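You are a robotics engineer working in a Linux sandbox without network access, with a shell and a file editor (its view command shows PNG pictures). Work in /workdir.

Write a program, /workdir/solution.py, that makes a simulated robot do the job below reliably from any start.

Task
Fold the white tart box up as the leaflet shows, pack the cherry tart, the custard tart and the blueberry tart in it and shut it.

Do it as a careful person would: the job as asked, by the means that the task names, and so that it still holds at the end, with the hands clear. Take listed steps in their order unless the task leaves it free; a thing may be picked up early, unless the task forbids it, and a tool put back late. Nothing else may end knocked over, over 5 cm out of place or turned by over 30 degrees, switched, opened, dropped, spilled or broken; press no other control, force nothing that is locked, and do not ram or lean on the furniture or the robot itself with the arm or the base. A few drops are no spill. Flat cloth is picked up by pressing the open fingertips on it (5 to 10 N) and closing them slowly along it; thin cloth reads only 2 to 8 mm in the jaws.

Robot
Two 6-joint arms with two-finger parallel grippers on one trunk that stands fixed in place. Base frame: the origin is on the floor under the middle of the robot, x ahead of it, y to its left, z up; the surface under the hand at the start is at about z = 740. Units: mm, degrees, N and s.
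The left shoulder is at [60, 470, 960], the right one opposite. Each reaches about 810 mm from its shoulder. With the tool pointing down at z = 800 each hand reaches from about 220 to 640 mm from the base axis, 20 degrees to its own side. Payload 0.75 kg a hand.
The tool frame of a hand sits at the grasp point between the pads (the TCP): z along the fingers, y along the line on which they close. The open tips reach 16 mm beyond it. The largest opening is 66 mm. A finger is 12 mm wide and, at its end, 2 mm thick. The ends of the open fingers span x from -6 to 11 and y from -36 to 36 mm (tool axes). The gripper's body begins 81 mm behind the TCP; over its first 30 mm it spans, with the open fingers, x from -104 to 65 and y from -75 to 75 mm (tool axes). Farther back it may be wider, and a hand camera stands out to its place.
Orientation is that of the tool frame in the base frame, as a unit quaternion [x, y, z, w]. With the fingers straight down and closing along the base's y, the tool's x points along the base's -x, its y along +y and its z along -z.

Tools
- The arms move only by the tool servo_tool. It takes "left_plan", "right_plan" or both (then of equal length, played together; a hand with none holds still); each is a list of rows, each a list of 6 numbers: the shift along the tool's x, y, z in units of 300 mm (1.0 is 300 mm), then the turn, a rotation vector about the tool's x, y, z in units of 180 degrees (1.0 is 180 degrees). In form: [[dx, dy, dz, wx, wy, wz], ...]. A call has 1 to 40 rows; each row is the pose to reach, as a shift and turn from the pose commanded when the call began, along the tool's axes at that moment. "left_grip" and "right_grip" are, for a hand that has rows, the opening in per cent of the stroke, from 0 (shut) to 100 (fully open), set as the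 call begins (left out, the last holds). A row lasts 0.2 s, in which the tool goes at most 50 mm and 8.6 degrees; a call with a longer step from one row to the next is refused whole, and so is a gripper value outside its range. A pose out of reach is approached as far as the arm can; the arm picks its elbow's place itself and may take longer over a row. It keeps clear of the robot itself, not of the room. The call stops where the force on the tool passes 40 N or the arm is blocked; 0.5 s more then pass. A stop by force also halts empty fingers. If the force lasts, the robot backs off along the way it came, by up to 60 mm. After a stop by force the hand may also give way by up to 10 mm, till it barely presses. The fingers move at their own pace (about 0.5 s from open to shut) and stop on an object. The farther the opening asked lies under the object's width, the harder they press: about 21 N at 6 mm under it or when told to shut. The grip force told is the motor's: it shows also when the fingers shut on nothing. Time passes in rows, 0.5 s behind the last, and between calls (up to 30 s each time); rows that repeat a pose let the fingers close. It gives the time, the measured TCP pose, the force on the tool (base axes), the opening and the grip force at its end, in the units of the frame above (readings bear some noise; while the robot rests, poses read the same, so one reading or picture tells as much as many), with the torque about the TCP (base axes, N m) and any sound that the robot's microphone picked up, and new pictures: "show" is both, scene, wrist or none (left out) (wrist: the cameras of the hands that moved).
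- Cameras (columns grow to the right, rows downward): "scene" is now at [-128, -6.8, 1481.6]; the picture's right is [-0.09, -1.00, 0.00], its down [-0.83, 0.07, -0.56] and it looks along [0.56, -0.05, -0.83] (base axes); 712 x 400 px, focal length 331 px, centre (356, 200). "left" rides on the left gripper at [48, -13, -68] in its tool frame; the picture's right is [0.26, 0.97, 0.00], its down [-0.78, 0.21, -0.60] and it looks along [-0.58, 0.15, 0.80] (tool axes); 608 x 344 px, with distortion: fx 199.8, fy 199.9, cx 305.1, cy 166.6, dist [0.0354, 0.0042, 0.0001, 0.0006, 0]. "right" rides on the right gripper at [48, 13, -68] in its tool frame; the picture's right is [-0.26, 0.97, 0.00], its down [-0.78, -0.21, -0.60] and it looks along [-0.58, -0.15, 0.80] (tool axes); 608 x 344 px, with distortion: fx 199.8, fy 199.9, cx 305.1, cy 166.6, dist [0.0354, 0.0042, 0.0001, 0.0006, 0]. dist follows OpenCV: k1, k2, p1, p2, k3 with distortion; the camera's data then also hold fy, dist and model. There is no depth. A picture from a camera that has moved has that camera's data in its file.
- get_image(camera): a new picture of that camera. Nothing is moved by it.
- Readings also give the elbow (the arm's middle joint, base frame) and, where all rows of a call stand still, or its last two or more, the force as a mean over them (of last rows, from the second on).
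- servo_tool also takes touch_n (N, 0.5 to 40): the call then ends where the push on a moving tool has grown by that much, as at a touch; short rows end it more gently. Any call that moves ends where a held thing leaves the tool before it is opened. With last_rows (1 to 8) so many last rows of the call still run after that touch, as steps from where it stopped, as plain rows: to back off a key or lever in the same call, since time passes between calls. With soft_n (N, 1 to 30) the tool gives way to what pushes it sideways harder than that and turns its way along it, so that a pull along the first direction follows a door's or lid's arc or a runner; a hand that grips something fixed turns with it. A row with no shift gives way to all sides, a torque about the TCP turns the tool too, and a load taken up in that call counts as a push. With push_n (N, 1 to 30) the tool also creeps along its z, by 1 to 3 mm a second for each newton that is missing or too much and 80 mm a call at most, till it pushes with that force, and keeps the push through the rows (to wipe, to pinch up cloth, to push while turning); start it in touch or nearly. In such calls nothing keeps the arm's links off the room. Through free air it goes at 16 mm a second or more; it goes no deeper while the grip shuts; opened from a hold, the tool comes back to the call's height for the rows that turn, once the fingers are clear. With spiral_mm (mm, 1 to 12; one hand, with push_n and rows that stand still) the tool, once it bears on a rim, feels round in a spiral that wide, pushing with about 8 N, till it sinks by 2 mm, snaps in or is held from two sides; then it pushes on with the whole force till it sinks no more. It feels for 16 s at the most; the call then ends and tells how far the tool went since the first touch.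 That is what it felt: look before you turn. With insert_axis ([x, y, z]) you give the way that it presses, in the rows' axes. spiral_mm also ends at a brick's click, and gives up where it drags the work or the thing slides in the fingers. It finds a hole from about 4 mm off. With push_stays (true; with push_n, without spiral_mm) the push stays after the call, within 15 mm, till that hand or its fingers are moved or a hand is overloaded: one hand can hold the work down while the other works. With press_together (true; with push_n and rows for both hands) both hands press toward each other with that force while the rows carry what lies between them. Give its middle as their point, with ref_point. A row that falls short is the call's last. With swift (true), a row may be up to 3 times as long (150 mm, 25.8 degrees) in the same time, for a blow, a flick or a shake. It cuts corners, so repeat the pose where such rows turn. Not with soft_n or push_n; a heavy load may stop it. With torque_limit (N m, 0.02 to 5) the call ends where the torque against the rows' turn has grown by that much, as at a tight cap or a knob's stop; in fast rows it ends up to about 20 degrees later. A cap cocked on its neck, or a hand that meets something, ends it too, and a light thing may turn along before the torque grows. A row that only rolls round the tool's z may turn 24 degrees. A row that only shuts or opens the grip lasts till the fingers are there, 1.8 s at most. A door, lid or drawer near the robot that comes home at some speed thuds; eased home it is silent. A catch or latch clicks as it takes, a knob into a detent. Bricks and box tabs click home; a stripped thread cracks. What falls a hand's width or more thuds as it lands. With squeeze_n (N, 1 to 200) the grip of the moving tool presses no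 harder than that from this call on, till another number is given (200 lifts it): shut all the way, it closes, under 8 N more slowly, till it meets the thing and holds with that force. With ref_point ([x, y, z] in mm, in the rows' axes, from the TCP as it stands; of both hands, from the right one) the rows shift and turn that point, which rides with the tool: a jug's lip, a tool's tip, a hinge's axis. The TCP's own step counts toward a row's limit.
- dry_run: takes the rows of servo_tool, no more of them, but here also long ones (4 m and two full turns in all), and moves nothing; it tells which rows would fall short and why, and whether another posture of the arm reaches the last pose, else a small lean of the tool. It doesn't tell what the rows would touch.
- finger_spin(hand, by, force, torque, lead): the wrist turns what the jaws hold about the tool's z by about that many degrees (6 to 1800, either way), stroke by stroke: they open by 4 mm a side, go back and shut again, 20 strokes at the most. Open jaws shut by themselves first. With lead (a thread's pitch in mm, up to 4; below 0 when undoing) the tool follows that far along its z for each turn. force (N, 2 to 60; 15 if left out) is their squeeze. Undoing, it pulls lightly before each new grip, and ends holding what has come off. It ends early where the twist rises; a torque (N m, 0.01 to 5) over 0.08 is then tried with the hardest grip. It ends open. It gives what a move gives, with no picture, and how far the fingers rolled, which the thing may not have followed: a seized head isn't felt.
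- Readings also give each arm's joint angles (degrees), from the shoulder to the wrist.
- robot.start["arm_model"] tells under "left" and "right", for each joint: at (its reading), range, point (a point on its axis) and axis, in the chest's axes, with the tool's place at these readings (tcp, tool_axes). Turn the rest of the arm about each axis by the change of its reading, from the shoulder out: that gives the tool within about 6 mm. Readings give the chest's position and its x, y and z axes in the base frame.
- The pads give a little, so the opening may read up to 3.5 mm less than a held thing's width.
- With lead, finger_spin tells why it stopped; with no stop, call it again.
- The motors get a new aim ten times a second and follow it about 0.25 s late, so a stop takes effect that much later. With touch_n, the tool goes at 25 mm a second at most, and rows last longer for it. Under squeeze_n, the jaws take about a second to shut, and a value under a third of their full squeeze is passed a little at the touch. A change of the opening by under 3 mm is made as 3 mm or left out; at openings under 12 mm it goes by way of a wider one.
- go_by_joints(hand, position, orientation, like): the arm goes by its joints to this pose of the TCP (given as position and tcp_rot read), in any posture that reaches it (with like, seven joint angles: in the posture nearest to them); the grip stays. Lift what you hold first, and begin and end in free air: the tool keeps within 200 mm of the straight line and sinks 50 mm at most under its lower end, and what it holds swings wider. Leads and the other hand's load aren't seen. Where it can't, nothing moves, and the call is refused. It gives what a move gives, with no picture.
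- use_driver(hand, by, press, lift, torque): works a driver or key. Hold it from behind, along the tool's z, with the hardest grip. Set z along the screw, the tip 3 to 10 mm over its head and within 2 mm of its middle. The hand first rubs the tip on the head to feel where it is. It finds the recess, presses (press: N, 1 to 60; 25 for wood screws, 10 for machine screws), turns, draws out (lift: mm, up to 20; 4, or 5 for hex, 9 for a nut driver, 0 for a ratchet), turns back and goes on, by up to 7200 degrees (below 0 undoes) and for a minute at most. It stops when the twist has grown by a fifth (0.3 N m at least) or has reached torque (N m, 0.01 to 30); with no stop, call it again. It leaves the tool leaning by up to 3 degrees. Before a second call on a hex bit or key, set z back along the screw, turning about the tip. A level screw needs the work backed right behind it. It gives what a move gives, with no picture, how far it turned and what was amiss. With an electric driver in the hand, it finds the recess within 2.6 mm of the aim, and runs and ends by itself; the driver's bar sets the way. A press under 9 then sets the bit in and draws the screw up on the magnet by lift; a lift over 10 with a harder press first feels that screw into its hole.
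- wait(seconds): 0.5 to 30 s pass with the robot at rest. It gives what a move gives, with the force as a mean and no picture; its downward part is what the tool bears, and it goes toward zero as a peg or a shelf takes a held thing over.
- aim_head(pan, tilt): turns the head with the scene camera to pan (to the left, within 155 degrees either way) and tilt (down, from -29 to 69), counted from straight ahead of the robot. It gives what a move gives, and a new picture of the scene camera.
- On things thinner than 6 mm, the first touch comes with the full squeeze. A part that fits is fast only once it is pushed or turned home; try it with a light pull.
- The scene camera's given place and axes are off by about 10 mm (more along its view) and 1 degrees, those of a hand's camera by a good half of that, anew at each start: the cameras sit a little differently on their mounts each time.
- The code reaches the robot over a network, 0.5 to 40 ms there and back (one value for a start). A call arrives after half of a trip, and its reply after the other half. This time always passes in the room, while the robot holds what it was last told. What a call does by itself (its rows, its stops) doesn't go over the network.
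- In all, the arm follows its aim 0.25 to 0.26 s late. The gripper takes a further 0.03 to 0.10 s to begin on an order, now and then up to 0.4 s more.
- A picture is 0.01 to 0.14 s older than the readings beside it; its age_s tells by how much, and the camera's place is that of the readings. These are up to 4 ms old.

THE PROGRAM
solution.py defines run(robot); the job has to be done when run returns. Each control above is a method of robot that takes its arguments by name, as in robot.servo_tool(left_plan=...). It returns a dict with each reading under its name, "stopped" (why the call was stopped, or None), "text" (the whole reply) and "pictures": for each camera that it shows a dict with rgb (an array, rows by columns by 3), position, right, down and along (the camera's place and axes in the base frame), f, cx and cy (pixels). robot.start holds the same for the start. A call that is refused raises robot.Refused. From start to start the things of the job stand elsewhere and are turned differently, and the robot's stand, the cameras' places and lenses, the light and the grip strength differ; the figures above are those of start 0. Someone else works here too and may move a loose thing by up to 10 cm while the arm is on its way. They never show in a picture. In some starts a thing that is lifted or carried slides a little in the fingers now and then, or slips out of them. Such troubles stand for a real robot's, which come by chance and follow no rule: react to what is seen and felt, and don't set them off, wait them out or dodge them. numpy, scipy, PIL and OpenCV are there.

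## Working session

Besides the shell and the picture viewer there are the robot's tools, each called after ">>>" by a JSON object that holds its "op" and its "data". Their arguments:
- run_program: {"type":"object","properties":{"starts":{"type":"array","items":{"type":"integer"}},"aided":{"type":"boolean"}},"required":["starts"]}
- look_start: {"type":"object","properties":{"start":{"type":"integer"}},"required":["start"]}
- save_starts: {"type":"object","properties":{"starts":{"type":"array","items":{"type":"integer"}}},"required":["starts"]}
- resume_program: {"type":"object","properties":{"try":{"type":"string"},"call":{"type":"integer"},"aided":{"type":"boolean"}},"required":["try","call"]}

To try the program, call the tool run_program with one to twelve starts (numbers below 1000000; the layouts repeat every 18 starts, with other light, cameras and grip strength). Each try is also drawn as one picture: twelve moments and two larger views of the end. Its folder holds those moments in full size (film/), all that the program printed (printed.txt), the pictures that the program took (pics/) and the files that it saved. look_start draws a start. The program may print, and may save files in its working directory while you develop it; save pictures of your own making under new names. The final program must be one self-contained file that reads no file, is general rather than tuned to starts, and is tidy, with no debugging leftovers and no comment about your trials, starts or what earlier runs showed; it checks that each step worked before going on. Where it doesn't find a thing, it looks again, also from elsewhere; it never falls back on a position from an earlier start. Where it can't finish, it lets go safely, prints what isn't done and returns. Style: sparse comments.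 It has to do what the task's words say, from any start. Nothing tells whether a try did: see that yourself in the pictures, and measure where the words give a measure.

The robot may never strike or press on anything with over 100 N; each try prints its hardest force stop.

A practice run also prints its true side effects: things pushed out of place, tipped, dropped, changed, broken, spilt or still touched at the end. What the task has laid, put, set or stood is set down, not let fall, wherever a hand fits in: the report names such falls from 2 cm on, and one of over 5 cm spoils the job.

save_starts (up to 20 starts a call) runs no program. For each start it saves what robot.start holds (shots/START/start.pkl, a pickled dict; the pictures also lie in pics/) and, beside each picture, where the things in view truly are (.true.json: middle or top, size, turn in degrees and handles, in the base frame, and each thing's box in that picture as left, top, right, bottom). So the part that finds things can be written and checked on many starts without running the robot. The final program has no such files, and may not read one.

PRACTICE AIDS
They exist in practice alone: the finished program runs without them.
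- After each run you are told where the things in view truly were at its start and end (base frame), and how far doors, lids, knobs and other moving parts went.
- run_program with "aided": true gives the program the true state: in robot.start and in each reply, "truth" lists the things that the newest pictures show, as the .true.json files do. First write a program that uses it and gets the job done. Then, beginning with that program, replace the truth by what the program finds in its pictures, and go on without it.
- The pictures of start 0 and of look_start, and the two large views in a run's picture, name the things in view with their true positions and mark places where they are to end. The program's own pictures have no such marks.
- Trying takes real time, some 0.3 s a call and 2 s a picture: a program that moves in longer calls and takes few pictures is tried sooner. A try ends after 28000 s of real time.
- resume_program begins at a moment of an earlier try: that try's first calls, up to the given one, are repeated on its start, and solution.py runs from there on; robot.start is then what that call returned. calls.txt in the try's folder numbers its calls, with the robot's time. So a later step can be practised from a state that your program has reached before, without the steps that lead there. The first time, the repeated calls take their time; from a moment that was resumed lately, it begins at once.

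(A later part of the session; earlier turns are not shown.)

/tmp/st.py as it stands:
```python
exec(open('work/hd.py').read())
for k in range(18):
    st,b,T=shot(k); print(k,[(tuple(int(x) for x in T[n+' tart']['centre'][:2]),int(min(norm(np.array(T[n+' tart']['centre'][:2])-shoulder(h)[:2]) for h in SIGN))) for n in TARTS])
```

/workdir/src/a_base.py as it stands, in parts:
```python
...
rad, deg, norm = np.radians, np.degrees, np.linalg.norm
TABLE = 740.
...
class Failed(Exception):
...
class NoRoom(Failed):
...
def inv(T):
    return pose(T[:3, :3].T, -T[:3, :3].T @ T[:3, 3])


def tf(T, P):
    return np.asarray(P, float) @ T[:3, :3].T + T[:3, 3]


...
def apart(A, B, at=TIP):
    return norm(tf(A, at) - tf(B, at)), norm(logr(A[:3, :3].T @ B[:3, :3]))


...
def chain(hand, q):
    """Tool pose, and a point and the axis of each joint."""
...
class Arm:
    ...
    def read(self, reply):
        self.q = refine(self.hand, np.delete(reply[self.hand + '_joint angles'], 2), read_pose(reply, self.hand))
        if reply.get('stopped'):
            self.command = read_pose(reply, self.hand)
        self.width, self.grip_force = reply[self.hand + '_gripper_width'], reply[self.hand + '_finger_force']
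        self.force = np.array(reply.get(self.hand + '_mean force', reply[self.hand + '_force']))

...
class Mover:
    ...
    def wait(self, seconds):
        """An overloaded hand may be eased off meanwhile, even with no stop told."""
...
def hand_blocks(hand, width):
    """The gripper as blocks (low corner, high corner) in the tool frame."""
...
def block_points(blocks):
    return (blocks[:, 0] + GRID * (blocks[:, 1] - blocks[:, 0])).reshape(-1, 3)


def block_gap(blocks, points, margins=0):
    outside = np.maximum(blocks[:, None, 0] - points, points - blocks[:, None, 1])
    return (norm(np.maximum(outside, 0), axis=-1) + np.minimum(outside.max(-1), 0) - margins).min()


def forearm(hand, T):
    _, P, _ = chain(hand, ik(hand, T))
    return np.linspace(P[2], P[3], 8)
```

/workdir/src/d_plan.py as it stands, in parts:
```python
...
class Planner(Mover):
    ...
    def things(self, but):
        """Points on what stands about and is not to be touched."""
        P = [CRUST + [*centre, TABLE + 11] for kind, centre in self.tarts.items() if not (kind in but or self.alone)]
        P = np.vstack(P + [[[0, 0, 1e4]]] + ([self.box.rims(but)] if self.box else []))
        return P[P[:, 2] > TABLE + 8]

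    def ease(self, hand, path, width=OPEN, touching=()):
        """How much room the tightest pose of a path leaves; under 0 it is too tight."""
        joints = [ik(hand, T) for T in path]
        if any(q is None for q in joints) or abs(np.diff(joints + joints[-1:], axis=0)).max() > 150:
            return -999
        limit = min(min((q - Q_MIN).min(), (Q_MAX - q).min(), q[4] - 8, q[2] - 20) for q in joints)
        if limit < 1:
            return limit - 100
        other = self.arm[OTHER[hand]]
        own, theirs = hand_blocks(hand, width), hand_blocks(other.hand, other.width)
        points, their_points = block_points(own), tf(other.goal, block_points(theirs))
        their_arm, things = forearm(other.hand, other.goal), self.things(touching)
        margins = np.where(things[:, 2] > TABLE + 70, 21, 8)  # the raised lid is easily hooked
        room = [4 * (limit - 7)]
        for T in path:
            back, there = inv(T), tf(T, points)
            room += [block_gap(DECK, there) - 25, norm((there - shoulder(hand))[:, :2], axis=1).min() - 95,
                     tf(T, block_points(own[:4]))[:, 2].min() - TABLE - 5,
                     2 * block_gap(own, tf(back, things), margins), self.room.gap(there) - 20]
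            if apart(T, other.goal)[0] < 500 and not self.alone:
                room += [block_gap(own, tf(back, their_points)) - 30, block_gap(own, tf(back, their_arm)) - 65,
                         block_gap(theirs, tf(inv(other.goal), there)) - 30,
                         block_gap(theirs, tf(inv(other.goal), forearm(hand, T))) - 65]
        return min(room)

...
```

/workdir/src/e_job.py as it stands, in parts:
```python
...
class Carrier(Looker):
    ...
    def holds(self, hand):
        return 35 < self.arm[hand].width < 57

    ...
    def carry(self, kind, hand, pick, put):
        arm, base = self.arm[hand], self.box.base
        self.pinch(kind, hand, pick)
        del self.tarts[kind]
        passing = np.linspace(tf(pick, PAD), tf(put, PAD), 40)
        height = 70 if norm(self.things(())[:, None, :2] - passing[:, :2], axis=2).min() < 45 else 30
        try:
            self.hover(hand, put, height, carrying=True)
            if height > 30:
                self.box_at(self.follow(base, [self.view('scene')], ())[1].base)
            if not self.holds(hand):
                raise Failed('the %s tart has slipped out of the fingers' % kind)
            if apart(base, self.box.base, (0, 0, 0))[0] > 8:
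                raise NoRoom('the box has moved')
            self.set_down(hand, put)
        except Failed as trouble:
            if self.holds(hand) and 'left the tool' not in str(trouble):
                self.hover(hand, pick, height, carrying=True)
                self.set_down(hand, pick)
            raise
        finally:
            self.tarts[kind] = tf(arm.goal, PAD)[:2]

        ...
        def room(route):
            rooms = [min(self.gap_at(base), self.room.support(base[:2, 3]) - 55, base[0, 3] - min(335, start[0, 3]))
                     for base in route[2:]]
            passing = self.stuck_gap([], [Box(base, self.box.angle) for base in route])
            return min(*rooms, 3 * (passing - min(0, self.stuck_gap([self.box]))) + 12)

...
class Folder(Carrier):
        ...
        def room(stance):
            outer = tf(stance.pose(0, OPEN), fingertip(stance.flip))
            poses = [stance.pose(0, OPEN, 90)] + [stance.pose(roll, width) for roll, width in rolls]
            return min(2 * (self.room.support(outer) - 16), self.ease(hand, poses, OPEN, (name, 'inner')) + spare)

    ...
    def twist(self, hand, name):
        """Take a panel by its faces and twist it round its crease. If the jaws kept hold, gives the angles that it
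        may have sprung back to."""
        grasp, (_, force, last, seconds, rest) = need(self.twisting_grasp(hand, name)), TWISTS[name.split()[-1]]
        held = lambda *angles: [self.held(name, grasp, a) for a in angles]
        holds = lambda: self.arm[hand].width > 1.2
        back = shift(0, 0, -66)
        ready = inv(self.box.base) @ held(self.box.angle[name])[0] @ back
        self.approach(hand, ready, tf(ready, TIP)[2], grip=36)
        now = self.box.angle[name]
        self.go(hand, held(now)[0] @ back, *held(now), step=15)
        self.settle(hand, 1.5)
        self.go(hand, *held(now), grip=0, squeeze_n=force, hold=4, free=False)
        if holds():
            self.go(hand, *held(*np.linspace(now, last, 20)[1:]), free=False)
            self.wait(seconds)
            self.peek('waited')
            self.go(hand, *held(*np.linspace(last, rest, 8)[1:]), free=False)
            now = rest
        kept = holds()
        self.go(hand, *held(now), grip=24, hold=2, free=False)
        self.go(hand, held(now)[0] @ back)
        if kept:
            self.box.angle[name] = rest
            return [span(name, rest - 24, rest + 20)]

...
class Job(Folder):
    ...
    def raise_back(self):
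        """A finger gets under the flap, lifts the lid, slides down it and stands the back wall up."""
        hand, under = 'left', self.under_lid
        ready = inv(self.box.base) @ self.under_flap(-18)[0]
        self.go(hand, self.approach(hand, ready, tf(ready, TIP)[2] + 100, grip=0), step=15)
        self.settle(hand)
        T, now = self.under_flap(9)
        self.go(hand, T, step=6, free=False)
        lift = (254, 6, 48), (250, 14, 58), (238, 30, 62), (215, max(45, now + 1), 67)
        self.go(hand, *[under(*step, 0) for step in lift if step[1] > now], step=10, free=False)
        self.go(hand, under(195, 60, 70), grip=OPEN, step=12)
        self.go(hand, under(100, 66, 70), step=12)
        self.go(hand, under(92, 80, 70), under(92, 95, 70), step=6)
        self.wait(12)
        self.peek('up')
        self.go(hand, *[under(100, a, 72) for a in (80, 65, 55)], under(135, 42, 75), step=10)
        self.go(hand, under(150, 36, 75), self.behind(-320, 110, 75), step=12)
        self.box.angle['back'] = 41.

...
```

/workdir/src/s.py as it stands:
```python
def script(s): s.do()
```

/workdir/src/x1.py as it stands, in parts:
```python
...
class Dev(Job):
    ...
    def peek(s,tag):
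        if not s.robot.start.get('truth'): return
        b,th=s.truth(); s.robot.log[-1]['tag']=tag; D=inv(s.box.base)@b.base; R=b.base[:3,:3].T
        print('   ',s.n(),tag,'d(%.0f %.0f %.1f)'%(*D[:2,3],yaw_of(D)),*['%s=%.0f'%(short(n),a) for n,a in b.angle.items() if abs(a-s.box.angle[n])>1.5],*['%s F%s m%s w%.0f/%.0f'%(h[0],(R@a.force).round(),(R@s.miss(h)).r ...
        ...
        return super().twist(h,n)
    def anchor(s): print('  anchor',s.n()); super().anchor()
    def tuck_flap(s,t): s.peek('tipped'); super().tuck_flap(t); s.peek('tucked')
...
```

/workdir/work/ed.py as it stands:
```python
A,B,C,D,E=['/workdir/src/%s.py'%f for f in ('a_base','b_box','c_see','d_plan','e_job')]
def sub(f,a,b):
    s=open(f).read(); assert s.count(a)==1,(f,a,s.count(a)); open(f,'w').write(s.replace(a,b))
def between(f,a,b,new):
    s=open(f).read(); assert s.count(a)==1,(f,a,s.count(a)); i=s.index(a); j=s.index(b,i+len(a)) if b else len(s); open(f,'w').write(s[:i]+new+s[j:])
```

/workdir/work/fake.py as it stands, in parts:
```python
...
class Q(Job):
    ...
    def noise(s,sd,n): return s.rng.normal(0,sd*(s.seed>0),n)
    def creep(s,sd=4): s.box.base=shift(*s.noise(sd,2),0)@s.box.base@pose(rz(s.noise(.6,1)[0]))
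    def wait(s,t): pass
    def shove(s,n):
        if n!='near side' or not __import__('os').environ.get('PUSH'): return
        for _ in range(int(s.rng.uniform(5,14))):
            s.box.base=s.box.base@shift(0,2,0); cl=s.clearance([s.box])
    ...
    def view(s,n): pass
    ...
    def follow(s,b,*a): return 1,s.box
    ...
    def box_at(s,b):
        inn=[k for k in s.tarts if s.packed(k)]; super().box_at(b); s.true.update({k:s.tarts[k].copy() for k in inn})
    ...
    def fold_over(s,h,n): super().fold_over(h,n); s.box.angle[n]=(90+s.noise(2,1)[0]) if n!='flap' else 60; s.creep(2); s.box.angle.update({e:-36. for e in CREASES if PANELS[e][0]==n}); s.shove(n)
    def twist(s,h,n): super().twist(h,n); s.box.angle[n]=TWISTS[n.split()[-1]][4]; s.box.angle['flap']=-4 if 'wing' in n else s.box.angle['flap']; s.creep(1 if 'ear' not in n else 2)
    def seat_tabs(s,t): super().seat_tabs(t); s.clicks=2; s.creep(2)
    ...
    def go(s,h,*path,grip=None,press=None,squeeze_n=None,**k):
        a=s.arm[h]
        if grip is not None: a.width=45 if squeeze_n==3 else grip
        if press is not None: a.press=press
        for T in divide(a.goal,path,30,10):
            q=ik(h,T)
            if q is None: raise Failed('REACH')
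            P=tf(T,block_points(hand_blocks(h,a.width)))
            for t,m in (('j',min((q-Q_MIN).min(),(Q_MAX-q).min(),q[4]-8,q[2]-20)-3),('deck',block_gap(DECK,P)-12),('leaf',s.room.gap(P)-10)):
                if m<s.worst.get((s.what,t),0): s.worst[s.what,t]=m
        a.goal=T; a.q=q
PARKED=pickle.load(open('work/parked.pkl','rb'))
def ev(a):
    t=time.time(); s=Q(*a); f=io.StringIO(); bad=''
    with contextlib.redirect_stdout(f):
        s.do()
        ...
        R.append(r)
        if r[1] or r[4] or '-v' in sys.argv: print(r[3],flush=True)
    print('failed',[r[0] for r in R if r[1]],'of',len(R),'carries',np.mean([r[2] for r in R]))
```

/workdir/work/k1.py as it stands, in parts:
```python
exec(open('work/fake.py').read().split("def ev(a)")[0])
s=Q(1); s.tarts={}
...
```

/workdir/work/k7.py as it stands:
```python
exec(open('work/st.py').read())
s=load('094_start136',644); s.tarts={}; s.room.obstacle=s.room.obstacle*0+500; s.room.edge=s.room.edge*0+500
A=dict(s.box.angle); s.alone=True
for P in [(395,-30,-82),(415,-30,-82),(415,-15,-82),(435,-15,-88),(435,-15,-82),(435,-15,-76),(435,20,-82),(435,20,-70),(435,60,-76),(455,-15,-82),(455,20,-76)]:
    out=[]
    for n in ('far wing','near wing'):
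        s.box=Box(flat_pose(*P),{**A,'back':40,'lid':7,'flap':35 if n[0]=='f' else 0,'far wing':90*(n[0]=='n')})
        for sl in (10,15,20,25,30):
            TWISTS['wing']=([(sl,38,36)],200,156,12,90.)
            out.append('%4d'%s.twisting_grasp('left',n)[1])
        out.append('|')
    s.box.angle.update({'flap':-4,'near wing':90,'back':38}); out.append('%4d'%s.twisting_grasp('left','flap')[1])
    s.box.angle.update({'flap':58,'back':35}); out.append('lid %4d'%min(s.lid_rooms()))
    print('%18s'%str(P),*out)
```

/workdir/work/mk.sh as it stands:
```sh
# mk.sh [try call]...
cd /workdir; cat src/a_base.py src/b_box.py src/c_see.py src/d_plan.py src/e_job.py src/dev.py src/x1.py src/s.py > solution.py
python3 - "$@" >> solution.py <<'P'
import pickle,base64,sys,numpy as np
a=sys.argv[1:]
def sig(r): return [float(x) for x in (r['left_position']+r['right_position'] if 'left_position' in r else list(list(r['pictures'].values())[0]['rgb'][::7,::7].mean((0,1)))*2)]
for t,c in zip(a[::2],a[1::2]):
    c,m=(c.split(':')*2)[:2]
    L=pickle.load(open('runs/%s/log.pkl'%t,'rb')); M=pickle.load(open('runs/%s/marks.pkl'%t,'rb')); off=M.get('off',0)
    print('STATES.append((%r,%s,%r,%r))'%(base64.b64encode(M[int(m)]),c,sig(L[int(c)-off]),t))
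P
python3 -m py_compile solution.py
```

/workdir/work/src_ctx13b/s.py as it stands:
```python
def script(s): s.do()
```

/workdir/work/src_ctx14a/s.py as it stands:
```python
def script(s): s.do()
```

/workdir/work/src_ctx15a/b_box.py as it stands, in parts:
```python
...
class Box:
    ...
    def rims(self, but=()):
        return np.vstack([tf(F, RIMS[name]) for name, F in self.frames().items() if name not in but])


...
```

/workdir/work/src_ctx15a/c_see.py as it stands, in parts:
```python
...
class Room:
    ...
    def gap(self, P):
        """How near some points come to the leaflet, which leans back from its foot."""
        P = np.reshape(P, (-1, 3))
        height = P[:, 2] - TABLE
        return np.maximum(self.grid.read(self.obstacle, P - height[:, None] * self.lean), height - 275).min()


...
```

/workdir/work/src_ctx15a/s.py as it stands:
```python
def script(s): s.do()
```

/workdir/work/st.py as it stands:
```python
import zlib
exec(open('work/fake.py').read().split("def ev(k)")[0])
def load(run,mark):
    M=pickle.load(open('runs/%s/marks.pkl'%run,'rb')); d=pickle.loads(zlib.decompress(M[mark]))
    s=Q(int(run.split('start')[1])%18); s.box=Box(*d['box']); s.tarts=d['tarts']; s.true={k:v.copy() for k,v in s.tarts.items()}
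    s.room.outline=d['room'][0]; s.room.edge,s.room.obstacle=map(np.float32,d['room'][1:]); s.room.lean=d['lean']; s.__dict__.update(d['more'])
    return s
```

```bash
cd /workdir; python - <<'E'
exec(open('work/ed.py').read())
sub(E,"""            if height > 30:
                self.box_at(self.follow(base, [self.view('scene')], ())[1].base)
            if not self.holds(hand):
                raise Failed('the %s tart has slipped out of the fingers' % kind)
            if apart(base, self.box.base, (0, 0, 0))[0] > 8:
                raise NoRoom('the box has moved')
""","""            share, box = self.follow(base, [self.view('scene')], ()) if height > 30 else (1, self.box)
            self.box_at(box.base)
            if not self.holds(hand):
                raise Failed('the %s tart has slipped out of the fingers' % kind)
            if share < .3 or apart(base, box.base, (0, 0, 0))[0] > 8:
                raise NoRoom('the box has moved')
""")
f='work/fake.py'
sub(f,"""                if m<s.worst.get((s.what,t),0): s.worst[s.what,t]=m
""","""                if m<s.worst.get((s.what,t),0): s.worst[s.what,t]=m
            if s.box.angle['back']>25 and s.what=='pack':
                R=s.box.rims(); R=R[R[:,2]>TABLE+70]; F=chain(h,q)[1]; F=np.linspace(F[2],F[3],30)
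                for t,m in (('LID',block_gap(hand_blocks(h,a.width),tf(inv(T),R))-14),('ARM',norm(F[:,None]-R,axis=2).min()-60)):
                    if m<s.worst.get((s.what,t),0): s.worst[s.what,t]=m
""")
sub(f,"if r[1] or r[4] or '-v' in sys.argv","if r[1] or r[4] or 'LID' in r[3] or 'ARM' in r[3] or '-v' in sys.argv")
sub(f,"s.box.angle['flap']=-4 if 'wing' in n else s.box.angle['flap'];","s.box.angle['flap']=-4 if 'wing' in n else s.box.angle['flap']; s.box.angle.update({'back':35+s.noise(2.5,1)[0],'lid':9+s.noise(4,1)[0]} if n=='flap' else {});")
E
(time OMP_NUM_THREADS=1 MOVE=1 timeout 570 python work/fake.py 1,2,3,101 '0,5,7,9,11,15,16,17') 2>&1 | cut -c1-520
```

```text
5:2 t20 [314 266 -57]ch(454,-96) cu(568,193) bl(545,34) | SV FS ch:r(590,-190)8/8 bl:l(570,95)24/24 [435 20 -70 g67] SV NS ch:r(590,-200)8/8 IW FFE [395 -30 -82 g93] NFE FW FBE [435 -15 -76 g85] NBE BW FW NW F P *ch(519,-189) ch:r(401,22)8/8 cu:l(418,-46)24/24 bl:l(462,-2)16/16 L 
      {'pack ARM': -13}
9:2 t18 [330 215 -38]ch(509,-101) cu(455,-15) bl(615,188) | SV FS ch:r(580,-230)8/8 cu:l(570,95)16/16 [435 -15 -70 g91] SV NS IW FFE [395 -30 -76 g100] NFE FW FBE NBE BW FW NW F P ch:r(359,-7)8/8 cu:l(374,-75)24/24 bl:l(420,-33)33/33 L 
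      {'pack ARM': -9}
16:2 t37 [364 358 -20]ch(479,138) cu(563,0) bl(369,63) | SV FS *cu(519,57) cu:l(560,75)16/16 bl:l(580,165)8/8 cu:l(595,105)24/24 ch:l(605,230)8/8 [455 60 -70 g16] SV NS IW [435 0 -70 g98] FFE [415 -30 -82 g150] NFE FW bl:l(620,165)24/24 [455 -15 -82 g123] FBE [435 -15 -76 g122] NBE BW FW NW F P ch:l(402,5)8/8 cu:l(419,-63)33/33 bl:l(464,-19)24/24 L 
      {'pack ARM': -9}
5:3 t20 [322 255 -57]ch(462,-107) cu(576,182) bl(553,23) | SV FS bl:l(560,75)33/33 ch:r(590,-190)8/8 bl:l(570,95)16/16 [435 20 -70 g74] SV NS IW FFE [395 -30 -82 g70] NFE FW FBE NBE BW FW NW F P ch:r(371,1)8/8 cu:l(381,-68)24/24 bl:l(430,-29)16/16 L 
      {'pack ARM': -17}
16:3 t27 [353 352 -20]ch(468,132) cu(552,-6) bl(358,57) | SV FS cu:l(560,75)42/42 bl:l(590,180)8/8 cu:l(590,115)24/24 ch:l(600,245)8/8 [435 40 -70 g34] SV NS IW [455 -15 -76 g110] FFE [395 -30 -82 g123] NFE FW [435 -15 -82 g121] FBE [435 -15 -76 g119] NBE BW FW NW F P ch:l(397,12)8/8 *cu(641,94) cu:l(414,-56)42/42 bl:l(458,-12)24/24 L 
      {'pack ARM': -15}
9:101 t13 [329 214 -38]ch(508,-102) cu(454,-16) bl(614,187) | SV FS ch:r(580,-230)8/8 cu:l(570,95)16/16 [435 -15 -70 g91] SV NS IW FFE [395 -30 -82 g89] NFE FW FBE NBE BW FW NW F P ch:r(356,1)8/8 cu:l(365,-68)16/16 bl:l(414,-30)24/24 L 
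      {'pack ARM': -22}
failed [] of 32 carries 6.28125

real	7m10.824s
user	13m31.387s
sys	0m0.478s
```

```bash
cd /workdir; python - <<'E'
exec(open('work/ed.py').read())
sub(D,"""        margins = np.where(things[:, 2] > TABLE + 70, 21, 8)  # the raised lid is easily hooked
""","""        high = things[:, 2] > TABLE + 70  # the raised lid, which is easily hooked
""")
sub(D,"""            back, there = inv(T), tf(T, points)
""","""            back, there, own_arm = inv(T), tf(T, points), forearm(hand, T)
""")
sub(D,"""                     tf(T, block_points(own[:4]))[:, 2].min() - TABLE - 5,
                     2 * block_gap(own, tf(back, things), margins), self.room.gap(there) - 20]
""","""                     tf(T, block_points(own[:4]))[:, 2].min() - TABLE - 5, self.room.gap(there) - 20,
                     2 * block_gap(own, tf(back, things), np.where(high, 21, 8)),
                     2 * (norm(own_arm[:, None] - things[high], axis=2).min() - 60)]
""")
sub(D,"block_gap(theirs, tf(inv(other.goal), forearm(hand, T))) - 65]","block_gap(theirs, tf(inv(other.goal), own_arm)) - 65]")
E
OMP_NUM_THREADS=1 python work/k7.py 2>&1 | tail -11; (time OMP_NUM_THREADS=1 MOVE=1 timeout 520 python work/fake.py 2,3,101 '0,5,7,9,11,16,17' -v) 2>&1 | sed 's/.*IW//' | cut -c1-320
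```

```text
   (395, -30, -82)   21   30    5  -15  -22 |   -9 -999 -100    6   12 |  -12 lid   18
   (415, -30, -82)   24   37   12   -9  -20 |    0  -22 -999   -9   12 |  -12 lid   18
   (415, -15, -82)   14   33   15   -7  -23 |    5  -18 -999  -17   12 |  -11 lid   18
   (435, -15, -88)    7   17   33 -999 -999 |   51   23   -3  -99 -999 |  -11 lid   18
   (435, -15, -82)   18   36   23   -1  -18 |   14  -11 -999 -102    8 |  -11 lid   18
   (435, -15, -76)   36   20   -2  -18  -16 |  -22 -999  -10   17   12 |  -43 lid   18
    (435, 20, -82)   -2    9   28    5  -18 |   31    2  -21 -999  -14 |  -11 lid   18
    (435, 20, -70)   29    2  -19  -99   -9 | -999  -14   14   17   12 |  -23 lid    9
    (435, 60, -76)    0   -1   19   -8 -100 |   -9  -24 -999  -30  -30 |  -11 lid   18
   (455, -15, -82)   24   40   30    6 -101 |   22   -3  -22 -106   -8 |  -11 lid   18
    (455, 20, -76)   15   35   11  -11  -99 |    0  -23 -102   -5   12 |  -11 lid   18
 FFE [395 -30 -76 g78] NFE FW FBE NBE BW FW NW F [415 0 -88 g183] P *ch(484,-214) ch:r(389,35)16/16 cu:r(392,-35)8/8 bl:l(444,-1)24/24 L [435 -30 -76 g180] 
 FFE [395 -30 -82 g93] NFE FW FBE [435 -15 -76 g85] NBE BW FW NW F P *ch(519,-189) ch:r(401,22)8/8 cu:l(418,-46)24/24 bl:l(462,-2)16/16 L 
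      {'pack ARM': -3}
 FFE [395 -30 -82 g94] NFE FW FBE NBE BW FW NW F P ch:r(365,-8)8/8 cu:r(375,-78)8/8 bl:l(424,-38)24/24 L 
 FFE [395 -30 -76 g100] NFE FW FBE NBE BW FW NW F P ch:r(359,-7)8/8 cu:l(374,-75)24/24 bl:l(420,-33)33/33 L 
      {'pack ARM': -3}
 FFE [395 -30 -82 g63] NFE FW FBE NBE BW [415 -15 -76 g81] FW NW F P ch:r(378,14)16/16 cu:r(392,-54)8/8 bl:l(438,-12)16/16 L 
 [435 0 -70 g98] FFE [415 -30 -82 g150] NFE FW bl:l(620,165)24/24 [455 -15 -82 g123] FBE [435 -15 -76 g122] NBE BW FW NW F P ch:l(402,5)8/8 cu:l(419,-63)33/33 bl:l(464,-19)24/24 L 
 [435 -15 -82 g56] FFE [395 -30 -82 g98] NFE FW FBE NBE BW FW NW F P ch:r(351,7)8/8 cu:r(359,-62)8/8 *bl(534,211) bl:l(409,-24)16/16 L 
 FFE [395 -30 -82 g80] NFE FW FBE [435 -15 -76 g100] NBE BW FW NW F P ch:r(402,25)8/8 *cu(542,-238) cu:r(418,-43)8/8 bl:l(463,0)33/33 L [435 -30 -76 g195] 
 FFE [395 -30 -82 g70] NFE FW FBE NBE BW FW NW F P ch:r(371,1)8/8 cu:l(381,-68)24/24 bl:l(430,-29)33/33 L 
 FFE [395 -30 -76 g110] NFE FW FBE NBE BW FW NW F P *ch(501,-206) ch:r(365,9)8/8 cu:r(380,-60)8/8 bl:l(426,-17)16/16 L 
 FFE [395 -30 -82 g83] NFE FW FBE NBE BW FW NW F P *ch(508,-172) ch:r(358,-0)8/8 cu:l(371,-69)16/16 bl:l(418,-28)24/24 L 
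 FFE [395 -30 -82 g72] NFE FW FBE NBE BW FW NW F P ch:r(368,4)8/8 *cu(612,-265) cu:r(377,-66)8/8 bl:l(426,-26)16/16 L 
 [455 -15 -76 g110] FFE [395 -30 -82 g123] NFE FW [435 -15 -82 g121] FBE [435 -15 -76 g119] NBE BW FW NW F P ch:l(397,12)8/8 *cu(641,94) cu:l(414,-56)42/42 bl:l(458,-12)24/24 L 
      {'pack ARM': -5}
 ch:r(595,-200)8/8 [435 -15 -82 g27] FFE [395 -30 -82 g96] NFE FW FBE NBE BW FW NW F P ch:r(353,8)8/8 cu:r(364,-61)8/8 bl:l(412,-21)16/16 L 
 FFE [395 -30 -82 g124] NFE FW FBE NBE BW FW NW F P ch:r(360,7)8/8 cu:r(371,-62)8/8 bl:l(419,-22)24/24 L 
 FFE [395 -30 -76 g97] NFE FW FBE NBE BW FW NW F P ch:r(366,-1)8/8 cu:l(384,-69)24/24 bl:l(428,-25)24/24 L 
 FFE [395 -30 -82 g105] NFE FW FBE NBE BW FW NW F P ch:r(360,0)8/8 cu:r(369,-69)8/8 bl:l(418,-30)24/24 L 
 FFE [395 -30 -82 g89] NFE FW FBE NBE BW FW NW F P ch:r(356,1)8/8 cu:l(365,-68)16/16 bl:l(414,-30)24/24 L 
      {'pack ARM': -4}
 FFE [395 -30 -82 g91] NFE FW FBE [435 -15 -76 g69] NBE BW [415 -15 -76 g59] FW NW F P ch:r(386,13)8/8 cu:r(402,-55)8/8 bl:l(447,-11)24/24 L 
 FFE [395 -30 -82 g117] NFE FW [435 -15 -82 g118] FBE NBE [435 -15 -76 g116] BW FW NW F P ch:l(404,17)8/8 *cu(621,87) cu:l(420,-51)33/33 bl:l(465,-8)16/16 L 
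 [435 -15 -82 g52] FFE [395 -30 -82 g102] NFE FW FBE NBE BW FW NW F P ch:r(359,-2)8/8 cu:r(369,-71)8/8 bl:l(418,-32)24/24 L 
failed [] of 21 carries 6.190476190476191

real	5m23.200s
user	9m47.350s
sys	0m0.304s
```

```bash
cd /workdir; python - <<'E'
exec(open('work/ed.py').read())
sub(D,"""        high = things[:, 2] > TABLE + 70  # the raised lid, which is easily hooked
""","""        high = (things[:, 2] > TABLE + 70) & ('lid' not in touching)  # the raised lid is easily hooked
""")
sub(D,"axis=2).min() - 60)]","axis=2).min(initial=999) - 60)]")
sub('work/fake.py',"axis=2).min()-60)","axis=2).min()-52)")
E
OMP_NUM_THREADS=1 python work/k7.py 2>&1 | tail -11 | cut -c70-; (time OMP_NUM_THREADS=1 MOVE=1 timeout 540 python work/fake.py 4,102 'range(18)][0' ) 2>&1 | cut -c1-520
```

```text
2 |  -12 lid   18
2 |  -10 lid   18
2 |   -3 lid   18
9 |   14 lid   18
8 |   -3 lid   18
2 |  -17 lid   18
4 |   14 lid   18
2 |  -17 lid    9
0 |   14 lid   18
8 |   -4 lid   18
2 |   -5 lid   18
Still running in the background as job /tmp/bash_jobs.1000/a8d7050ac608 (pid 19374).
```

```bash
cat /tmp/bash_jobs.1000/a8d7050ac608/stdout | tail -12; cat /tmp/bash_jobs.1000/a8d7050ac608/rc; ps aux | grep fake | head
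```

```text
2 |  -12 lid   18
2 |  -10 lid   18
2 |   -3 lid   18
9 |   14 lid   18
8 |   -3 lid   18
2 |  -17 lid   18
4 |   14 lid   18
2 |  -17 lid    9
0 |   14 lid   18
8 |   -4 lid   18
2 |   -5 lid   18
agent    19391  0.0  0.0   7696  3268 ?        S    05:20   0:00 timeout 540 python work/fake.py 4,102 range(18)][0
agent    19574  0.0  0.0   4320  2644 ?        S    05:29   0:00 grep fake
cat: /tmp/bash_jobs.1000/a8d7050ac608/rc: No such file or directory
```

```bash
cd /workdir; python - <<'E'
exec(open('work/ed.py').read())
sub(E,"            self.peek('waited')\n","")
sub(E,"        self.peek('up')\n","")
sub('src/x1.py',"    def anchor(s):","    def wait(s,t):\n        super().wait(t)\n        if t in (12,.5): s.peek('waited')\n    def anchor(s):")
E
grep -n peek src/[a-f]_*.py; sleep 45; cat /tmp/bash_jobs.1000/a8d7050ac608/stdout | tail -n +12; cat /tmp/bash_jobs.1000/a8d7050ac608/stderr
```

```text
real	9m0.014s
user	0m0.312s
sys	0m0.051s
```

```bash
cd /workdir; rm -rf work/src_ctx16a; cp -r src work/src_ctx16a; bash work/mk.sh; tail -3 solution.py; (OMP_NUM_THREADS=1 MOVE=1 NP=1 nohup nice -n 19 python work/fake.py 4,102 'range(18)][0' -v > /tmp/fake.txt 2>&1 &)
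```

```text
    except Failed as e: print('FAILED',e)
    finally: r.save(); pickle.dump(j.marks,open('marks.pkl','wb')); print('calls',j.n(),'real',round(time.time()-j.t0)); sys.stdout=out; print(*open('dev.txt').read().split('\n')[-3:])
def script(s): s.do()
```

>>> {"op": "run_program", "data": {"starts": [135,136,126,131,133,137,141,142,143,139,140,145], "aided": true}}

```text
start 135: the program ran to its end; ended at 1460 s after 802 calls; force stops 1, the hardest at 40 N; side effects: none; picture: runs/097_start135/film.png
truly, at the start (base frame, mm): white tart box middle [331.0, 216.0, 741.0], turned 52.0 degrees; cherry tart middle [510.0, -100.0, 751.0], turned 136.0 degrees; white tart box inside top [330.0, 217.0, 743.0], turned 52.0 degrees; custard tart middle [456.0, -14.0, 751.0], turned 125.0 degrees; blueberry tart middle [616.0, 189.0, 751.0], turned -122.0 degrees; leaflet middle [509.0, 516.0, 873.0], turned -46.0 degrees; white tart box right side middle [399.0, 303.0, 741.0], turned to -0.0 degrees (shut 90.0, open 0.0); white tart box right front ear middle [490.0, 233.0, 741.0], turned to -0.0 degrees (shut 90.0, open 0.0); white tart box right back ear middle [308.0, 374.0, 741.0], turned to 0.0 degrees (shut 90.0, open 0.0); white tart box left front ear middle [354.0, 58.0, 741.0], turned to -0.0 degrees (shut 90.0, open 0.0); white tart box left side middle [263.0, 128.0, 741.0], turned to -0.0 degrees (shut 90.0, open 0.0); white tart box front wall middle [422.0, 145.0, 741.0], turned to -0.0 degrees (shut 90.0, open 0.0); white tart box inner wall middle [469.0, 109.0, 741.0], turned to -0.0 degrees (shut 90.0, open 0.0); white tart box wall top middle [446.0, 127.0, 741.0], turned to -0.0 degrees (shut 90.0, open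 0.0); white tart box back wall middle [239.0, 287.0, 741.0], turned to -0.0 degrees (shut 90.0, open 0.0); white tart box right lid wing middle [211.0, 436.0, 741.0], turned to 0.0 degrees (shut 90.0, open 0.0)
truly, at the end (base frame, mm): white tart box middle [427.0, -38.0, 741.0], turned 13.0 degrees; leaflet middle [509.0, 516.0, 873.0], turned -46.0 degrees; white tart box wall top middle [446.0, -122.0, 795.0], turned to 81.4 degrees (shut 90.0, open 0.0); white tart box front wall middle [447.0, -125.0, 768.0], turned to 89.5 degrees (shut 90.0, open 0.0); white tart box inner wall middle [445.0, -118.0, 769.0], turned to 97.8 degrees (shut 90.0, open 0.0); white tart box left side middle [345.0, -57.0, 768.0], turned to 89.6 degrees (shut 90.0, open 0.0); white tart box back wall middle [407.0, 49.0, 768.0], turned to 89.0 degrees (shut 90.0, open 0.0)
truly, parts that move: white tart box right side turns from 90 (shut) to 0 (open) degrees: -0 at the start, -0 to 158.3 on the way, 89.6 at the end; white tart box right front ear turns from 90 (shut) to 0 (open) degrees: -0 at the start, -69.9 to 149.4 on the way, 90 at the end; white tart box right back ear turns from 90 (shut) to 0 (open) degrees: 0 at the start, -69.9 to 150.1 on the way, 90 at the end; white tart box left front ear turns from 90 (shut) to 0 (open) degrees: -0 at the start, -64 to 149.5 on the way, 89.6 at the end; white tart box left side turns from 90 (shut) to 0 (open) degrees: -0 at the start, -0 to 156.5 on the way, 89.6 at the end; white tart box front wall turns from 90 (shut) to 0 (open) degrees: -0 at the start, -0.1 to 90.6 on the way, 89.5 at the end; white tart box inner wall turns from 90 (shut) to 0 (open) degrees: -0 at the start, -0 to 109.8 on the way, 97.8 at the end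; white tart box wall top turns from 90 (shut) to 0 (open) degrees: -0 at the start, -0.4 to 97.5 on the way, 81.4 at the end
The box is folded, packed and shut. calls 802 real 2243

start 136: the program ran to its end; ended at 1510 s after 852 calls; force stops 1, the hardest at 40 N; side effects: none; picture: runs/097_start136/film.png
truly, at the start (base frame, mm): white tart box middle [427.0, 34.0, 741.0], turned 1.0 degrees; cherry tart middle [333.0, -248.0, 751.0], turned -47.0 degrees; white tart box inside top [427.0, 36.0, 743.0], turned 1.0 degrees; custard tart middle [454.0, -297.0, 751.0], turned -66.0 degrees; blueberry tart middle [640.0, -253.0, 751.0], turned 46.0 degrees; white tart box left side middle [316.0, 32.0, 741.0], turned to -0.0 degrees (shut 90.0, open 0.0); white tart box left back ear middle [315.0, 148.0, 741.0], turned to 0.0 degrees (shut 90.0, open 0.0); white tart box back wall middle [426.0, 150.0, 741.0], turned to -0.0 degrees (shut 90.0, open 0.0); white tart box left front ear middle [318.0, -83.0, 741.0], turned to -0.0 degrees (shut 90.0, open 0.0); white tart box front wall middle [429.0, -82.0, 741.0], turned to -0.0 degrees (shut 90.0, open 0.0); white tart box right side middle [538.0, 36.0, 741.0], turned to -0.0 degrees (shut 90.0, open 0.0); white tart box wall top middle [429.0, -112.0, 741.0], turned to -0.0 degrees (shut 90.0, open 0.0); white tart box left lid wing middle [324.0, 262.0, 741.0], turned to 0.0 degrees (shut 90.0, open 0.0); white tart box inner wall middle [430.0, -141.0, 741.0], turned to -0.0 degrees (shut 90.0, open 0.0); white tart box right back ear middle [536.0, 151.0, 741.0], turned to 0.0 degrees (shut 90.0, open 0.0); white tart box lid middle [424.0, 260.0, 741.0], turned to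 0.0 degrees (shut 90.0, open 0.0)
truly, at the end (base frame, mm): white tart box middle [438.0, -2.0, 741.0], turned 3.0 degrees; white tart box wall top middle [442.0, -88.0, 795.0], turned to 82.7 degrees (shut 90.0, open 0.0); white tart box front wall middle [442.0, -91.0, 768.0], turned to 89.5 degrees (shut 90.0, open 0.0); white tart box back wall middle [434.0, 88.0, 768.0], turned to 87.7 degrees (shut 90.0, open 0.0); white tart box inner wall middle [441.0, -84.0, 769.0], turned to 96.4 degrees (shut 90.0, open 0.0)
truly, parts that move: white tart box left side turns from 90 (shut) to 0 (open) degrees: -0 at the start, -0 to 157.3 on the way, 90.3 at the end; white tart box left back ear turns from 90 (shut) to 0 (open) degrees: 0 at the start, -66.6 to 149.7 on the way, 90 at the end; white tart box back wall turns from 90 (shut) to 0 (open) degrees: -0 at the start, -0.4 to 90.5 on the way, 87.7 at the end; white tart box left front ear turns from 90 (shut) to 0 (open) degrees: -0 at the start, -66.6 to 149.3 on the way, 89.6 at the end; white tart box front wall turns from 90 (shut) to 0 (open) degrees: -0 at the start, -0.6 to 90.5 on the way, 89.5 at the end; white tart box right side turns from 90 (shut) to 0 (open) degrees: -0 at the start, -0 to 158.3 on the way, 89.8 at the end; white tart box wall top turns from 90 (shut) to 0 (open) degrees: -0 at the start, -0 to 97.4 on the way, 82.7 at the end; white tart box left lid wing turns from 90 (shut) to 0 (open) degrees: 0 at the start, 0 to 154 on the way, 90.4 at the end
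The box is folded, packed and shut. calls 852 real 2275

start 126: the program ran to its end; ended at 1551 s after 892 calls; force stops 0; side effects: none; picture: runs/097_start126/film.png
truly, at the start (base frame, mm): white tart box middle [405.0, 266.0, 741.0], turned 67.0 degrees; cherry tart middle [355.0, 38.0, 751.0], turned 77.0 degrees; white tart box inside top [404.0, 267.0, 743.0], turned 67.0 degrees; custard tart middle [522.0, -59.0, 751.0], turned 163.0 degrees; blueberry tart middle [615.0, 45.0, 751.0], turned -29.0 degrees; leaflet middle [589.0, 468.0, 873.0], turned -38.0 degrees; white tart box right side middle [449.0, 368.0, 741.0], turned to -0.0 degrees (shut 90.0, open 0.0); white tart box right back ear middle [343.0, 413.0, 741.0], turned to 0.0 degrees (shut 90.0, open 0.0); white tart box right front ear middle [555.0, 322.0, 741.0], turned to -0.0 degrees (shut 90.0, open 0.0); white tart box back wall middle [299.0, 312.0, 741.0], turned to -0.0 degrees (shut 90.0, open 0.0); white tart box front wall middle [511.0, 221.0, 741.0], turned to -0.0 degrees (shut 90.0, open 0.0); white tart box wall top middle [539.0, 209.0, 741.0], turned to -0.0 degrees (shut 90.0, open 0.0); white tart box right lid wing middle [234.0, 449.0, 741.0], turned to 0.0 degrees (shut 90.0, open 0.0); white tart box inner wall middle [566.0, 197.0, 741.0], turned to -0.0 degrees (shut 90.0, open 0.0); white tart box left side middle [361.0, 165.0, 741.0], turned to -0.0 degrees (shut 90.0, open 0.0); white tart box lid middle [197.0, 356.0, 741.0], turned to 0.0 degrees (shut 90.0, open 0.0)
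truly, at the end (base frame, mm): white tart box middle [432.0, -24.0, 741.0], turned 15.0 degrees; leaflet middle [589.0, 468.0, 873.0], turned -38.0 degrees; white tart box wall top middle [454.0, -107.0, 795.0], turned to 81.0 degrees (shut 90.0, open 0.0); white tart box front wall middle [455.0, -110.0, 768.0], turned to 89.5 degrees (shut 90.0, open 0.0); white tart box inner wall middle [453.0, -103.0, 769.0], turned to 98.2 degrees (shut 90.0, open 0.0); white tart box left side middle [351.0, -45.0, 768.0], turned to 89.6 degrees (shut 90.0, open 0.0); white tart box back wall middle [409.0, 63.0, 768.0], turned to 88.1 degrees (shut 90.0, open 0.0)
truly, parts that move: white tart box right side turns from 90 (shut) to 0 (open) degrees: -0 at the start, -0 to 158.7 on the way, 90.1 at the end; white tart box right back ear turns from 90 (shut) to 0 (open) degrees: 0 at the start, -71.2 to 149.3 on the way, 90 at the end; white tart box right front ear turns from 90 (shut) to 0 (open) degrees: -0 at the start, -71.2 to 149.4 on the way, 89.7 at the end; white tart box back wall turns from 90 (shut) to 0 (open) degrees: -0 at the start, -0.5 to 90.5 on the way, 88.1 at the end; white tart box front wall turns from 90 (shut) to 0 (open) degrees: -0 at the start, -0.1 to 90.6 on the way, 89.5 at the end; white tart box wall top turns from 90 (shut) to 0 (open) degrees: -0 at the start, -0.3 to 97.5 on the way, 81 at the end; white tart box right lid wing turns from 90 (shut) to 0 (open) degrees: 0 at the start, 0 to 153.7 on the way, 90.9 at the end; white tart box inner wall turns from 90 (shut) to 0 (open) degrees: -0 at the start, -0.4 to 110.1 on the way, 98.2 at the end
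The box is folded, packed and shut. calls 892 real 2301

start 131: the program ran to its end; ended at 1531 s after 858 calls; force stops 0; side effects: none; picture: runs/097_start131/film.png
truly, at the start (base frame, mm): white tart box middle [316.0, 259.0, 741.0], turned 33.0 degrees; cherry tart middle [455.0, -103.0, 751.0], turned -141.0 degrees; white tart box inside top [315.0, 260.0, 743.0], turned 33.0 degrees; custard tart middle [569.0, 186.0, 751.0], turned -167.0 degrees; blueberry tart middle [546.0, 27.0, 751.0], turned 23.0 degrees; leaflet middle [605.0, 429.0, 873.0], turned -46.0 degrees; white tart box right side middle [408.0, 319.0, 741.0], turned to -0.0 degrees (shut 90.0, open 0.0); white tart box right front ear middle [471.0, 223.0, 741.0], turned to -0.0 degrees (shut 90.0, open 0.0); white tart box right back ear middle [345.0, 415.0, 741.0], turned to 0.0 degrees (shut 90.0, open 0.0); white tart box left front ear middle [286.0, 102.0, 741.0], turned to -0.0 degrees (shut 90.0, open 0.0); white tart box inner wall middle [412.0, 112.0, 741.0], turned to -0.0 degrees (shut 90.0, open 0.0); white tart box front wall middle [379.0, 162.0, 741.0], turned to -0.0 degrees (shut 90.0, open 0.0); white tart box wall top middle [395.0, 137.0, 741.0], turned to -0.0 degrees (shut 90.0, open 0.0); white tart box back wall middle [252.0, 356.0, 741.0], turned to -0.0 degrees (shut 90.0, open 0.0); white tart box right lid wing middle [274.0, 506.0, 741.0], turned to 0.0 degrees (shut 90.0, open 0.0); white tart box left side middle [223.0, 198.0, 741.0], turned to -0.0 degrees (shut 90.0, open 0.0)
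truly, at the end (base frame, mm): white tart box middle [425.0, -17.0, 741.0], turned 14.0 degrees; leaflet middle [605.0, 429.0, 873.0], turned -46.0 degrees; white tart box wall top middle [446.0, -101.0, 795.0], turned to 80.7 degrees (shut 90.0, open 0.0); white tart box front wall middle [447.0, -104.0, 768.0], turned to 89.5 degrees (shut 90.0, open 0.0); white tart box inner wall middle [445.0, -97.0, 769.0], turned to 98.4 degrees (shut 90.0, open 0.0); white tart box back wall middle [403.0, 70.0, 768.0], turned to 88.6 degrees (shut 90.0, open 0.0)
truly, parts that move: white tart box right side turns from 90 (shut) to 0 (open) degrees: -0 at the start, -0 to 158.9 on the way, 89.6 at the end; white tart box right front ear turns from 90 (shut) to 0 (open) degrees: -0 at the start, -71.9 to 148.9 on the way, 90 at the end; white tart box right back ear turns from 90 (shut) to 0 (open) degrees: 0 at the start, -71.8 to 150 on the way, 90 at the end; white tart box left front ear turns from 90 (shut) to 0 (open) degrees: -0 at the start, -65.3 to 150.5 on the way, 89.6 at the end; white tart box inner wall turns from 90 (shut) to 0 (open) degrees: -0 at the start, -0.2 to 109.3 on the way, 98.4 at the end; white tart box front wall turns from 90 (shut) to 0 (open) degrees: -0 at the start, -0.1 to 90.9 on the way, 89.5 at the end; white tart box wall top turns from 90 (shut) to 0 (open) degrees: -0 at the start, -0 to 97.6 on the way, 80.7 at the end; white tart box back wall turns from 90 (shut) to 0 (open) degrees: -0 at the start, -0.4 to 90.5 on the way, 88.6 at the end
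The box is folded, packed and shut. calls 858 real 2274

start 133: the program ran to its end; ended at 1559 s after 870 calls; force stops 0; side effects: none; picture: runs/097_start133/film.png
truly, at the start (base frame, mm): white tart box middle [409.0, 273.0, 741.0], turned 44.0 degrees; cherry tart middle [339.0, -10.0, 751.0], turned -8.0 degrees; white tart box inside top [408.0, 275.0, 743.0], turned 44.0 degrees; custard tart middle [513.0, -42.0, 751.0], turned 33.0 degrees; blueberry tart middle [605.0, 80.0, 751.0], turned 79.0 degrees; white tart box back wall middle [328.0, 356.0, 741.0], turned to -0.0 degrees (shut 90.0, open 0.0); white tart box left back ear middle [250.0, 278.0, 741.0], turned to 0.0 degrees (shut 90.0, open 0.0); white tart box right back ear middle [408.0, 433.0, 741.0], turned to 0.0 degrees (shut 90.0, open 0.0); white tart box left side middle [330.0, 196.0, 741.0], turned to -0.0 degrees (shut 90.0, open 0.0); white tart box lid middle [251.0, 435.0, 741.0], turned to 0.0 degrees (shut 90.0, open 0.0); white tart box right side middle [488.0, 351.0, 741.0], turned to -0.0 degrees (shut 90.0, open 0.0); white tart box left lid wing middle [177.0, 367.0, 741.0], turned to 0.0 degrees (shut 90.0, open 0.0); white tart box right lid wing middle [320.0, 508.0, 741.0], turned to 0.0 degrees (shut 90.0, open 0.0); leaflet middle [591.0, 480.0, 873.0], turned -38.0 degrees; white tart box left front ear middle [411.0, 114.0, 741.0], turned to -0.0 degrees (shut 90.0, open 0.0); white tart box front wall middle [491.0, 191.0, 741.0], turned to -0.0 degrees (shut 90.0, open 0.0)
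truly, at the end (base frame, mm): leaflet middle [591.0, 480.0, 873.0], turned -38.0 degrees; white tart box wall top middle [449.0, -99.0, 795.0], turned to 81.5 degrees (shut 90.0, open 0.0); white tart box front wall middle [450.0, -102.0, 768.0], turned to 89.5 degrees (shut 90.0, open 0.0); white tart box inner wall middle [448.0, -95.0, 769.0], turned to 97.7 degrees (shut 90.0, open 0.0); white tart box back wall middle [409.0, 72.0, 768.0], turned to 87.7 degrees (shut 90.0, open 0.0)
truly, parts that move: white tart box back wall turns from 90 (shut) to 0 (open) degrees: -0 at the start, -0.6 to 90.5 on the way, 87.7 at the end; white tart box left back ear turns from 90 (shut) to 0 (open) degrees: 0 at the start, -67.2 to 147.3 on the way, 90 at the end; white tart box right back ear turns from 90 (shut) to 0 (open) degrees: 0 at the start, -68.9 to 150.3 on the way, 90 at the end; white tart box left side turns from 90 (shut) to 0 (open) degrees: -0 at the start, -0 to 157.5 on the way, 90.3 at the end; white tart box lid turns from 90 (shut) to 0 (open) degrees: 0 at the start, -0.2 to 94.5 on the way, 94.5 at the end; white tart box right side turns from 90 (shut) to 0 (open) degrees: -0 at the start, -0 to 157.9 on the way, 90.2 at the end; white tart box left lid wing turns from 90 (shut) to 0 (open) degrees: 0 at the start, 0 to 152.2 on the way, 90.9 at the end; white tart box right lid wing turns from 90 (shut) to 0 (open) degrees: 0 at the start, 0 to 153.9 on the way, 91.4 at the end
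The box is folded, packed and shut. calls 870 real 2302

start 137: the program ran to its end; ended at 1224 s after 710 calls; force stops 0; side effects: none; picture: runs/097_start137/film.png
truly, at the start (base frame, mm): white tart box middle [302.0, 188.0, 741.0], turned 64.0 degrees; cherry tart middle [466.0, -59.0, 751.0], turned -46.0 degrees; white tart box inside top [300.0, 189.0, 743.0], turned 64.0 degrees; custard tart middle [563.0, -214.0, 751.0], turned -103.0 degrees; blueberry tart middle [591.0, 178.0, 751.0], turned -136.0 degrees; white tart box left front ear middle [357.0, 39.0, 741.0], turned to -0.0 degrees (shut 90.0, open 0.0); white tart box left side middle [254.0, 88.0, 741.0], turned to -0.0 degrees (shut 90.0, open 0.0); white tart box right front ear middle [454.0, 238.0, 741.0], turned to -0.0 degrees (shut 90.0, open 0.0); white tart box front wall middle [406.0, 138.0, 741.0], turned to -0.0 degrees (shut 90.0, open 0.0); white tart box right side middle [350.0, 288.0, 741.0], turned to -0.0 degrees (shut 90.0, open 0.0); white tart box wall top middle [433.0, 125.0, 741.0], turned to -0.0 degrees (shut 90.0, open 0.0); white tart box inner wall middle [460.0, 112.0, 741.0], turned to -0.0 degrees (shut 90.0, open 0.0); white tart box right back ear middle [246.0, 338.0, 741.0], turned to 0.0 degrees (shut 90.0, open 0.0); white tart box back wall middle [198.0, 238.0, 741.0], turned to -0.0 degrees (shut 90.0, open 0.0); leaflet middle [629.0, 384.0, 873.0], turned -44.0 degrees
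truly, at the end (base frame, mm): white tart box middle [389.0, -43.0, 741.0], turned 6.0 degrees; cherry tart middle [554.0, 78.0, 751.0], turned -33.0 degrees; white tart box inside top [389.0, -41.0, 743.0], turned 6.0 degrees; custard tart middle [563.0, -214.0, 751.0], turned -103.0 degrees; blueberry tart middle [591.0, 178.0, 751.0], turned -136.0 degrees; white tart box lid flap middle [359.0, 228.0, 900.0], turned to -4.2 degrees (shut 90.0, open 0.0); white tart box lid middle [368.0, 150.0, 830.0], turned to 6.4 degrees (shut 90.0, open 0.0); white tart box left lid wing middle [268.0, 142.0, 832.0], turned to 0.1 degrees (shut 90.0, open 0.0); white tart box right lid wing middle [448.0, 147.0, 847.0], turned to 90.4 degrees (shut 90.0, open 0.0); leaflet middle [629.0, 384.0, 873.0], turned -44.0 degrees; white tart box wall top middle [398.0, -128.0, 795.0], turned to 80.7 degrees (shut 90.0, open 0.0); white tart box front wall middle [399.0, -131.0, 768.0], turned to 89.6 degrees (shut 90.0, open 0.0); white tart box inner wall middle [398.0, -124.0, 769.0], turned to 98.4 degrees (shut 90.0, open 0.0); white tart box back wall middle [377.0, 67.0, 757.0], turned to 36.2 degrees (shut 90.0, open 0.0); white tart box left side middle [306.0, -52.0, 768.0], turned to 90.6 degrees (shut 90.0, open 0.0); white tart box left back ear middle [325.0, 38.0, 768.0], turned to 86.8 degrees (shut 90.0, open 0.0)
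truly, parts that move: white tart box left front ear turns from 90 (shut) to 0 (open) degrees: -0 at the start, -70.1 to 149.7 on the way, 89.6 at the end; white tart box left side turns from 90 (shut) to 0 (open) degrees: -0 at the start, -0 to 158.4 on the way, 90.6 at the end; white tart box right front ear turns from 90 (shut) to 0 (open) degrees: -0 at the start, -71.1 to 149.1 on the way, 89.6 at the end; white tart box front wall turns from 90 (shut) to 0 (open) degrees: -0 at the start, -0.1 to 90.6 on the way, 89.6 at the end; white tart box right side turns from 90 (shut) to 0 (open) degrees: -0 at the start, -0 to 158.7 on the way, 90.9 at the end; white tart box wall top turns from 90 (shut) to 0 (open) degrees: -0 at the start, -0.6 to 97.6 on the way, 80.7 at the end; white tart box inner wall turns from 90 (shut) to 0 (open) degrees: -0 at the start, -0 to 109.9 on the way, 98.4 at the end; white tart box right back ear turns from 90 (shut) to 0 (open) degrees: 0 at the start, -71 to 150.9 on the way, 87.3 at the end
Not done: fold the box, pack the tarts, shut the box (could not fold the near wing). calls 710 real 1872

start 141: the program ran to its end; ended at 1648 s after 944 calls; force stops 2, the hardest at 40 N; side effects: none; picture: runs/097_start141/film.png
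truly, at the start (base frame, mm): white tart box middle [419.0, 229.0, 741.0], turned 44.0 degrees; cherry tart middle [678.0, -130.0, 751.0], turned -157.0 degrees; white tart box inside top [418.0, 230.0, 743.0], turned 44.0 degrees; custard tart middle [539.0, -129.0, 751.0], turned -22.0 degrees; blueberry tart middle [334.0, -10.0, 751.0], turned -121.0 degrees; white tart box left side middle [339.0, 153.0, 741.0], turned to -0.0 degrees (shut 90.0, open 0.0); white tart box back wall middle [339.0, 313.0, 741.0], turned to -0.0 degrees (shut 90.0, open 0.0); white tart box right side middle [499.0, 305.0, 741.0], turned to -0.0 degrees (shut 90.0, open 0.0); white tart box front wall middle [499.0, 145.0, 741.0], turned to -0.0 degrees (shut 90.0, open 0.0); white tart box left back ear middle [259.0, 236.0, 741.0], turned to 0.0 degrees (shut 90.0, open 0.0); white tart box wall top middle [519.0, 124.0, 741.0], turned to -0.0 degrees (shut 90.0, open 0.0); white tart box right back ear middle [419.0, 389.0, 741.0], turned to 0.0 degrees (shut 90.0, open 0.0); white tart box left front ear middle [418.0, 70.0, 741.0], turned to -0.0 degrees (shut 90.0, open 0.0); white tart box right front ear middle [578.0, 222.0, 741.0], turned to -0.0 degrees (shut 90.0, open 0.0); leaflet middle [577.0, 420.0, 873.0], turned -49.0 degrees; white tart box inner wall middle [540.0, 102.0, 741.0], turned to -0.0 degrees (shut 90.0, open 0.0)
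truly, at the end (base frame, mm): white tart box middle [414.0, -12.0, 741.0], turned 15.0 degrees; leaflet middle [582.0, 424.0, 873.0], turned -49.0 degrees; white tart box wall top middle [437.0, -95.0, 795.0], turned to 80.7 degrees (shut 90.0, open 0.0); white tart box front wall middle [438.0, -98.0, 768.0], turned to 89.5 degrees (shut 90.0, open 0.0); white tart box inner wall middle [436.0, -91.0, 769.0], turned to 98.4 degrees (shut 90.0, open 0.0); white tart box back wall middle [391.0, 75.0, 768.0], turned to 88.1 degrees (shut 90.0, open 0.0)
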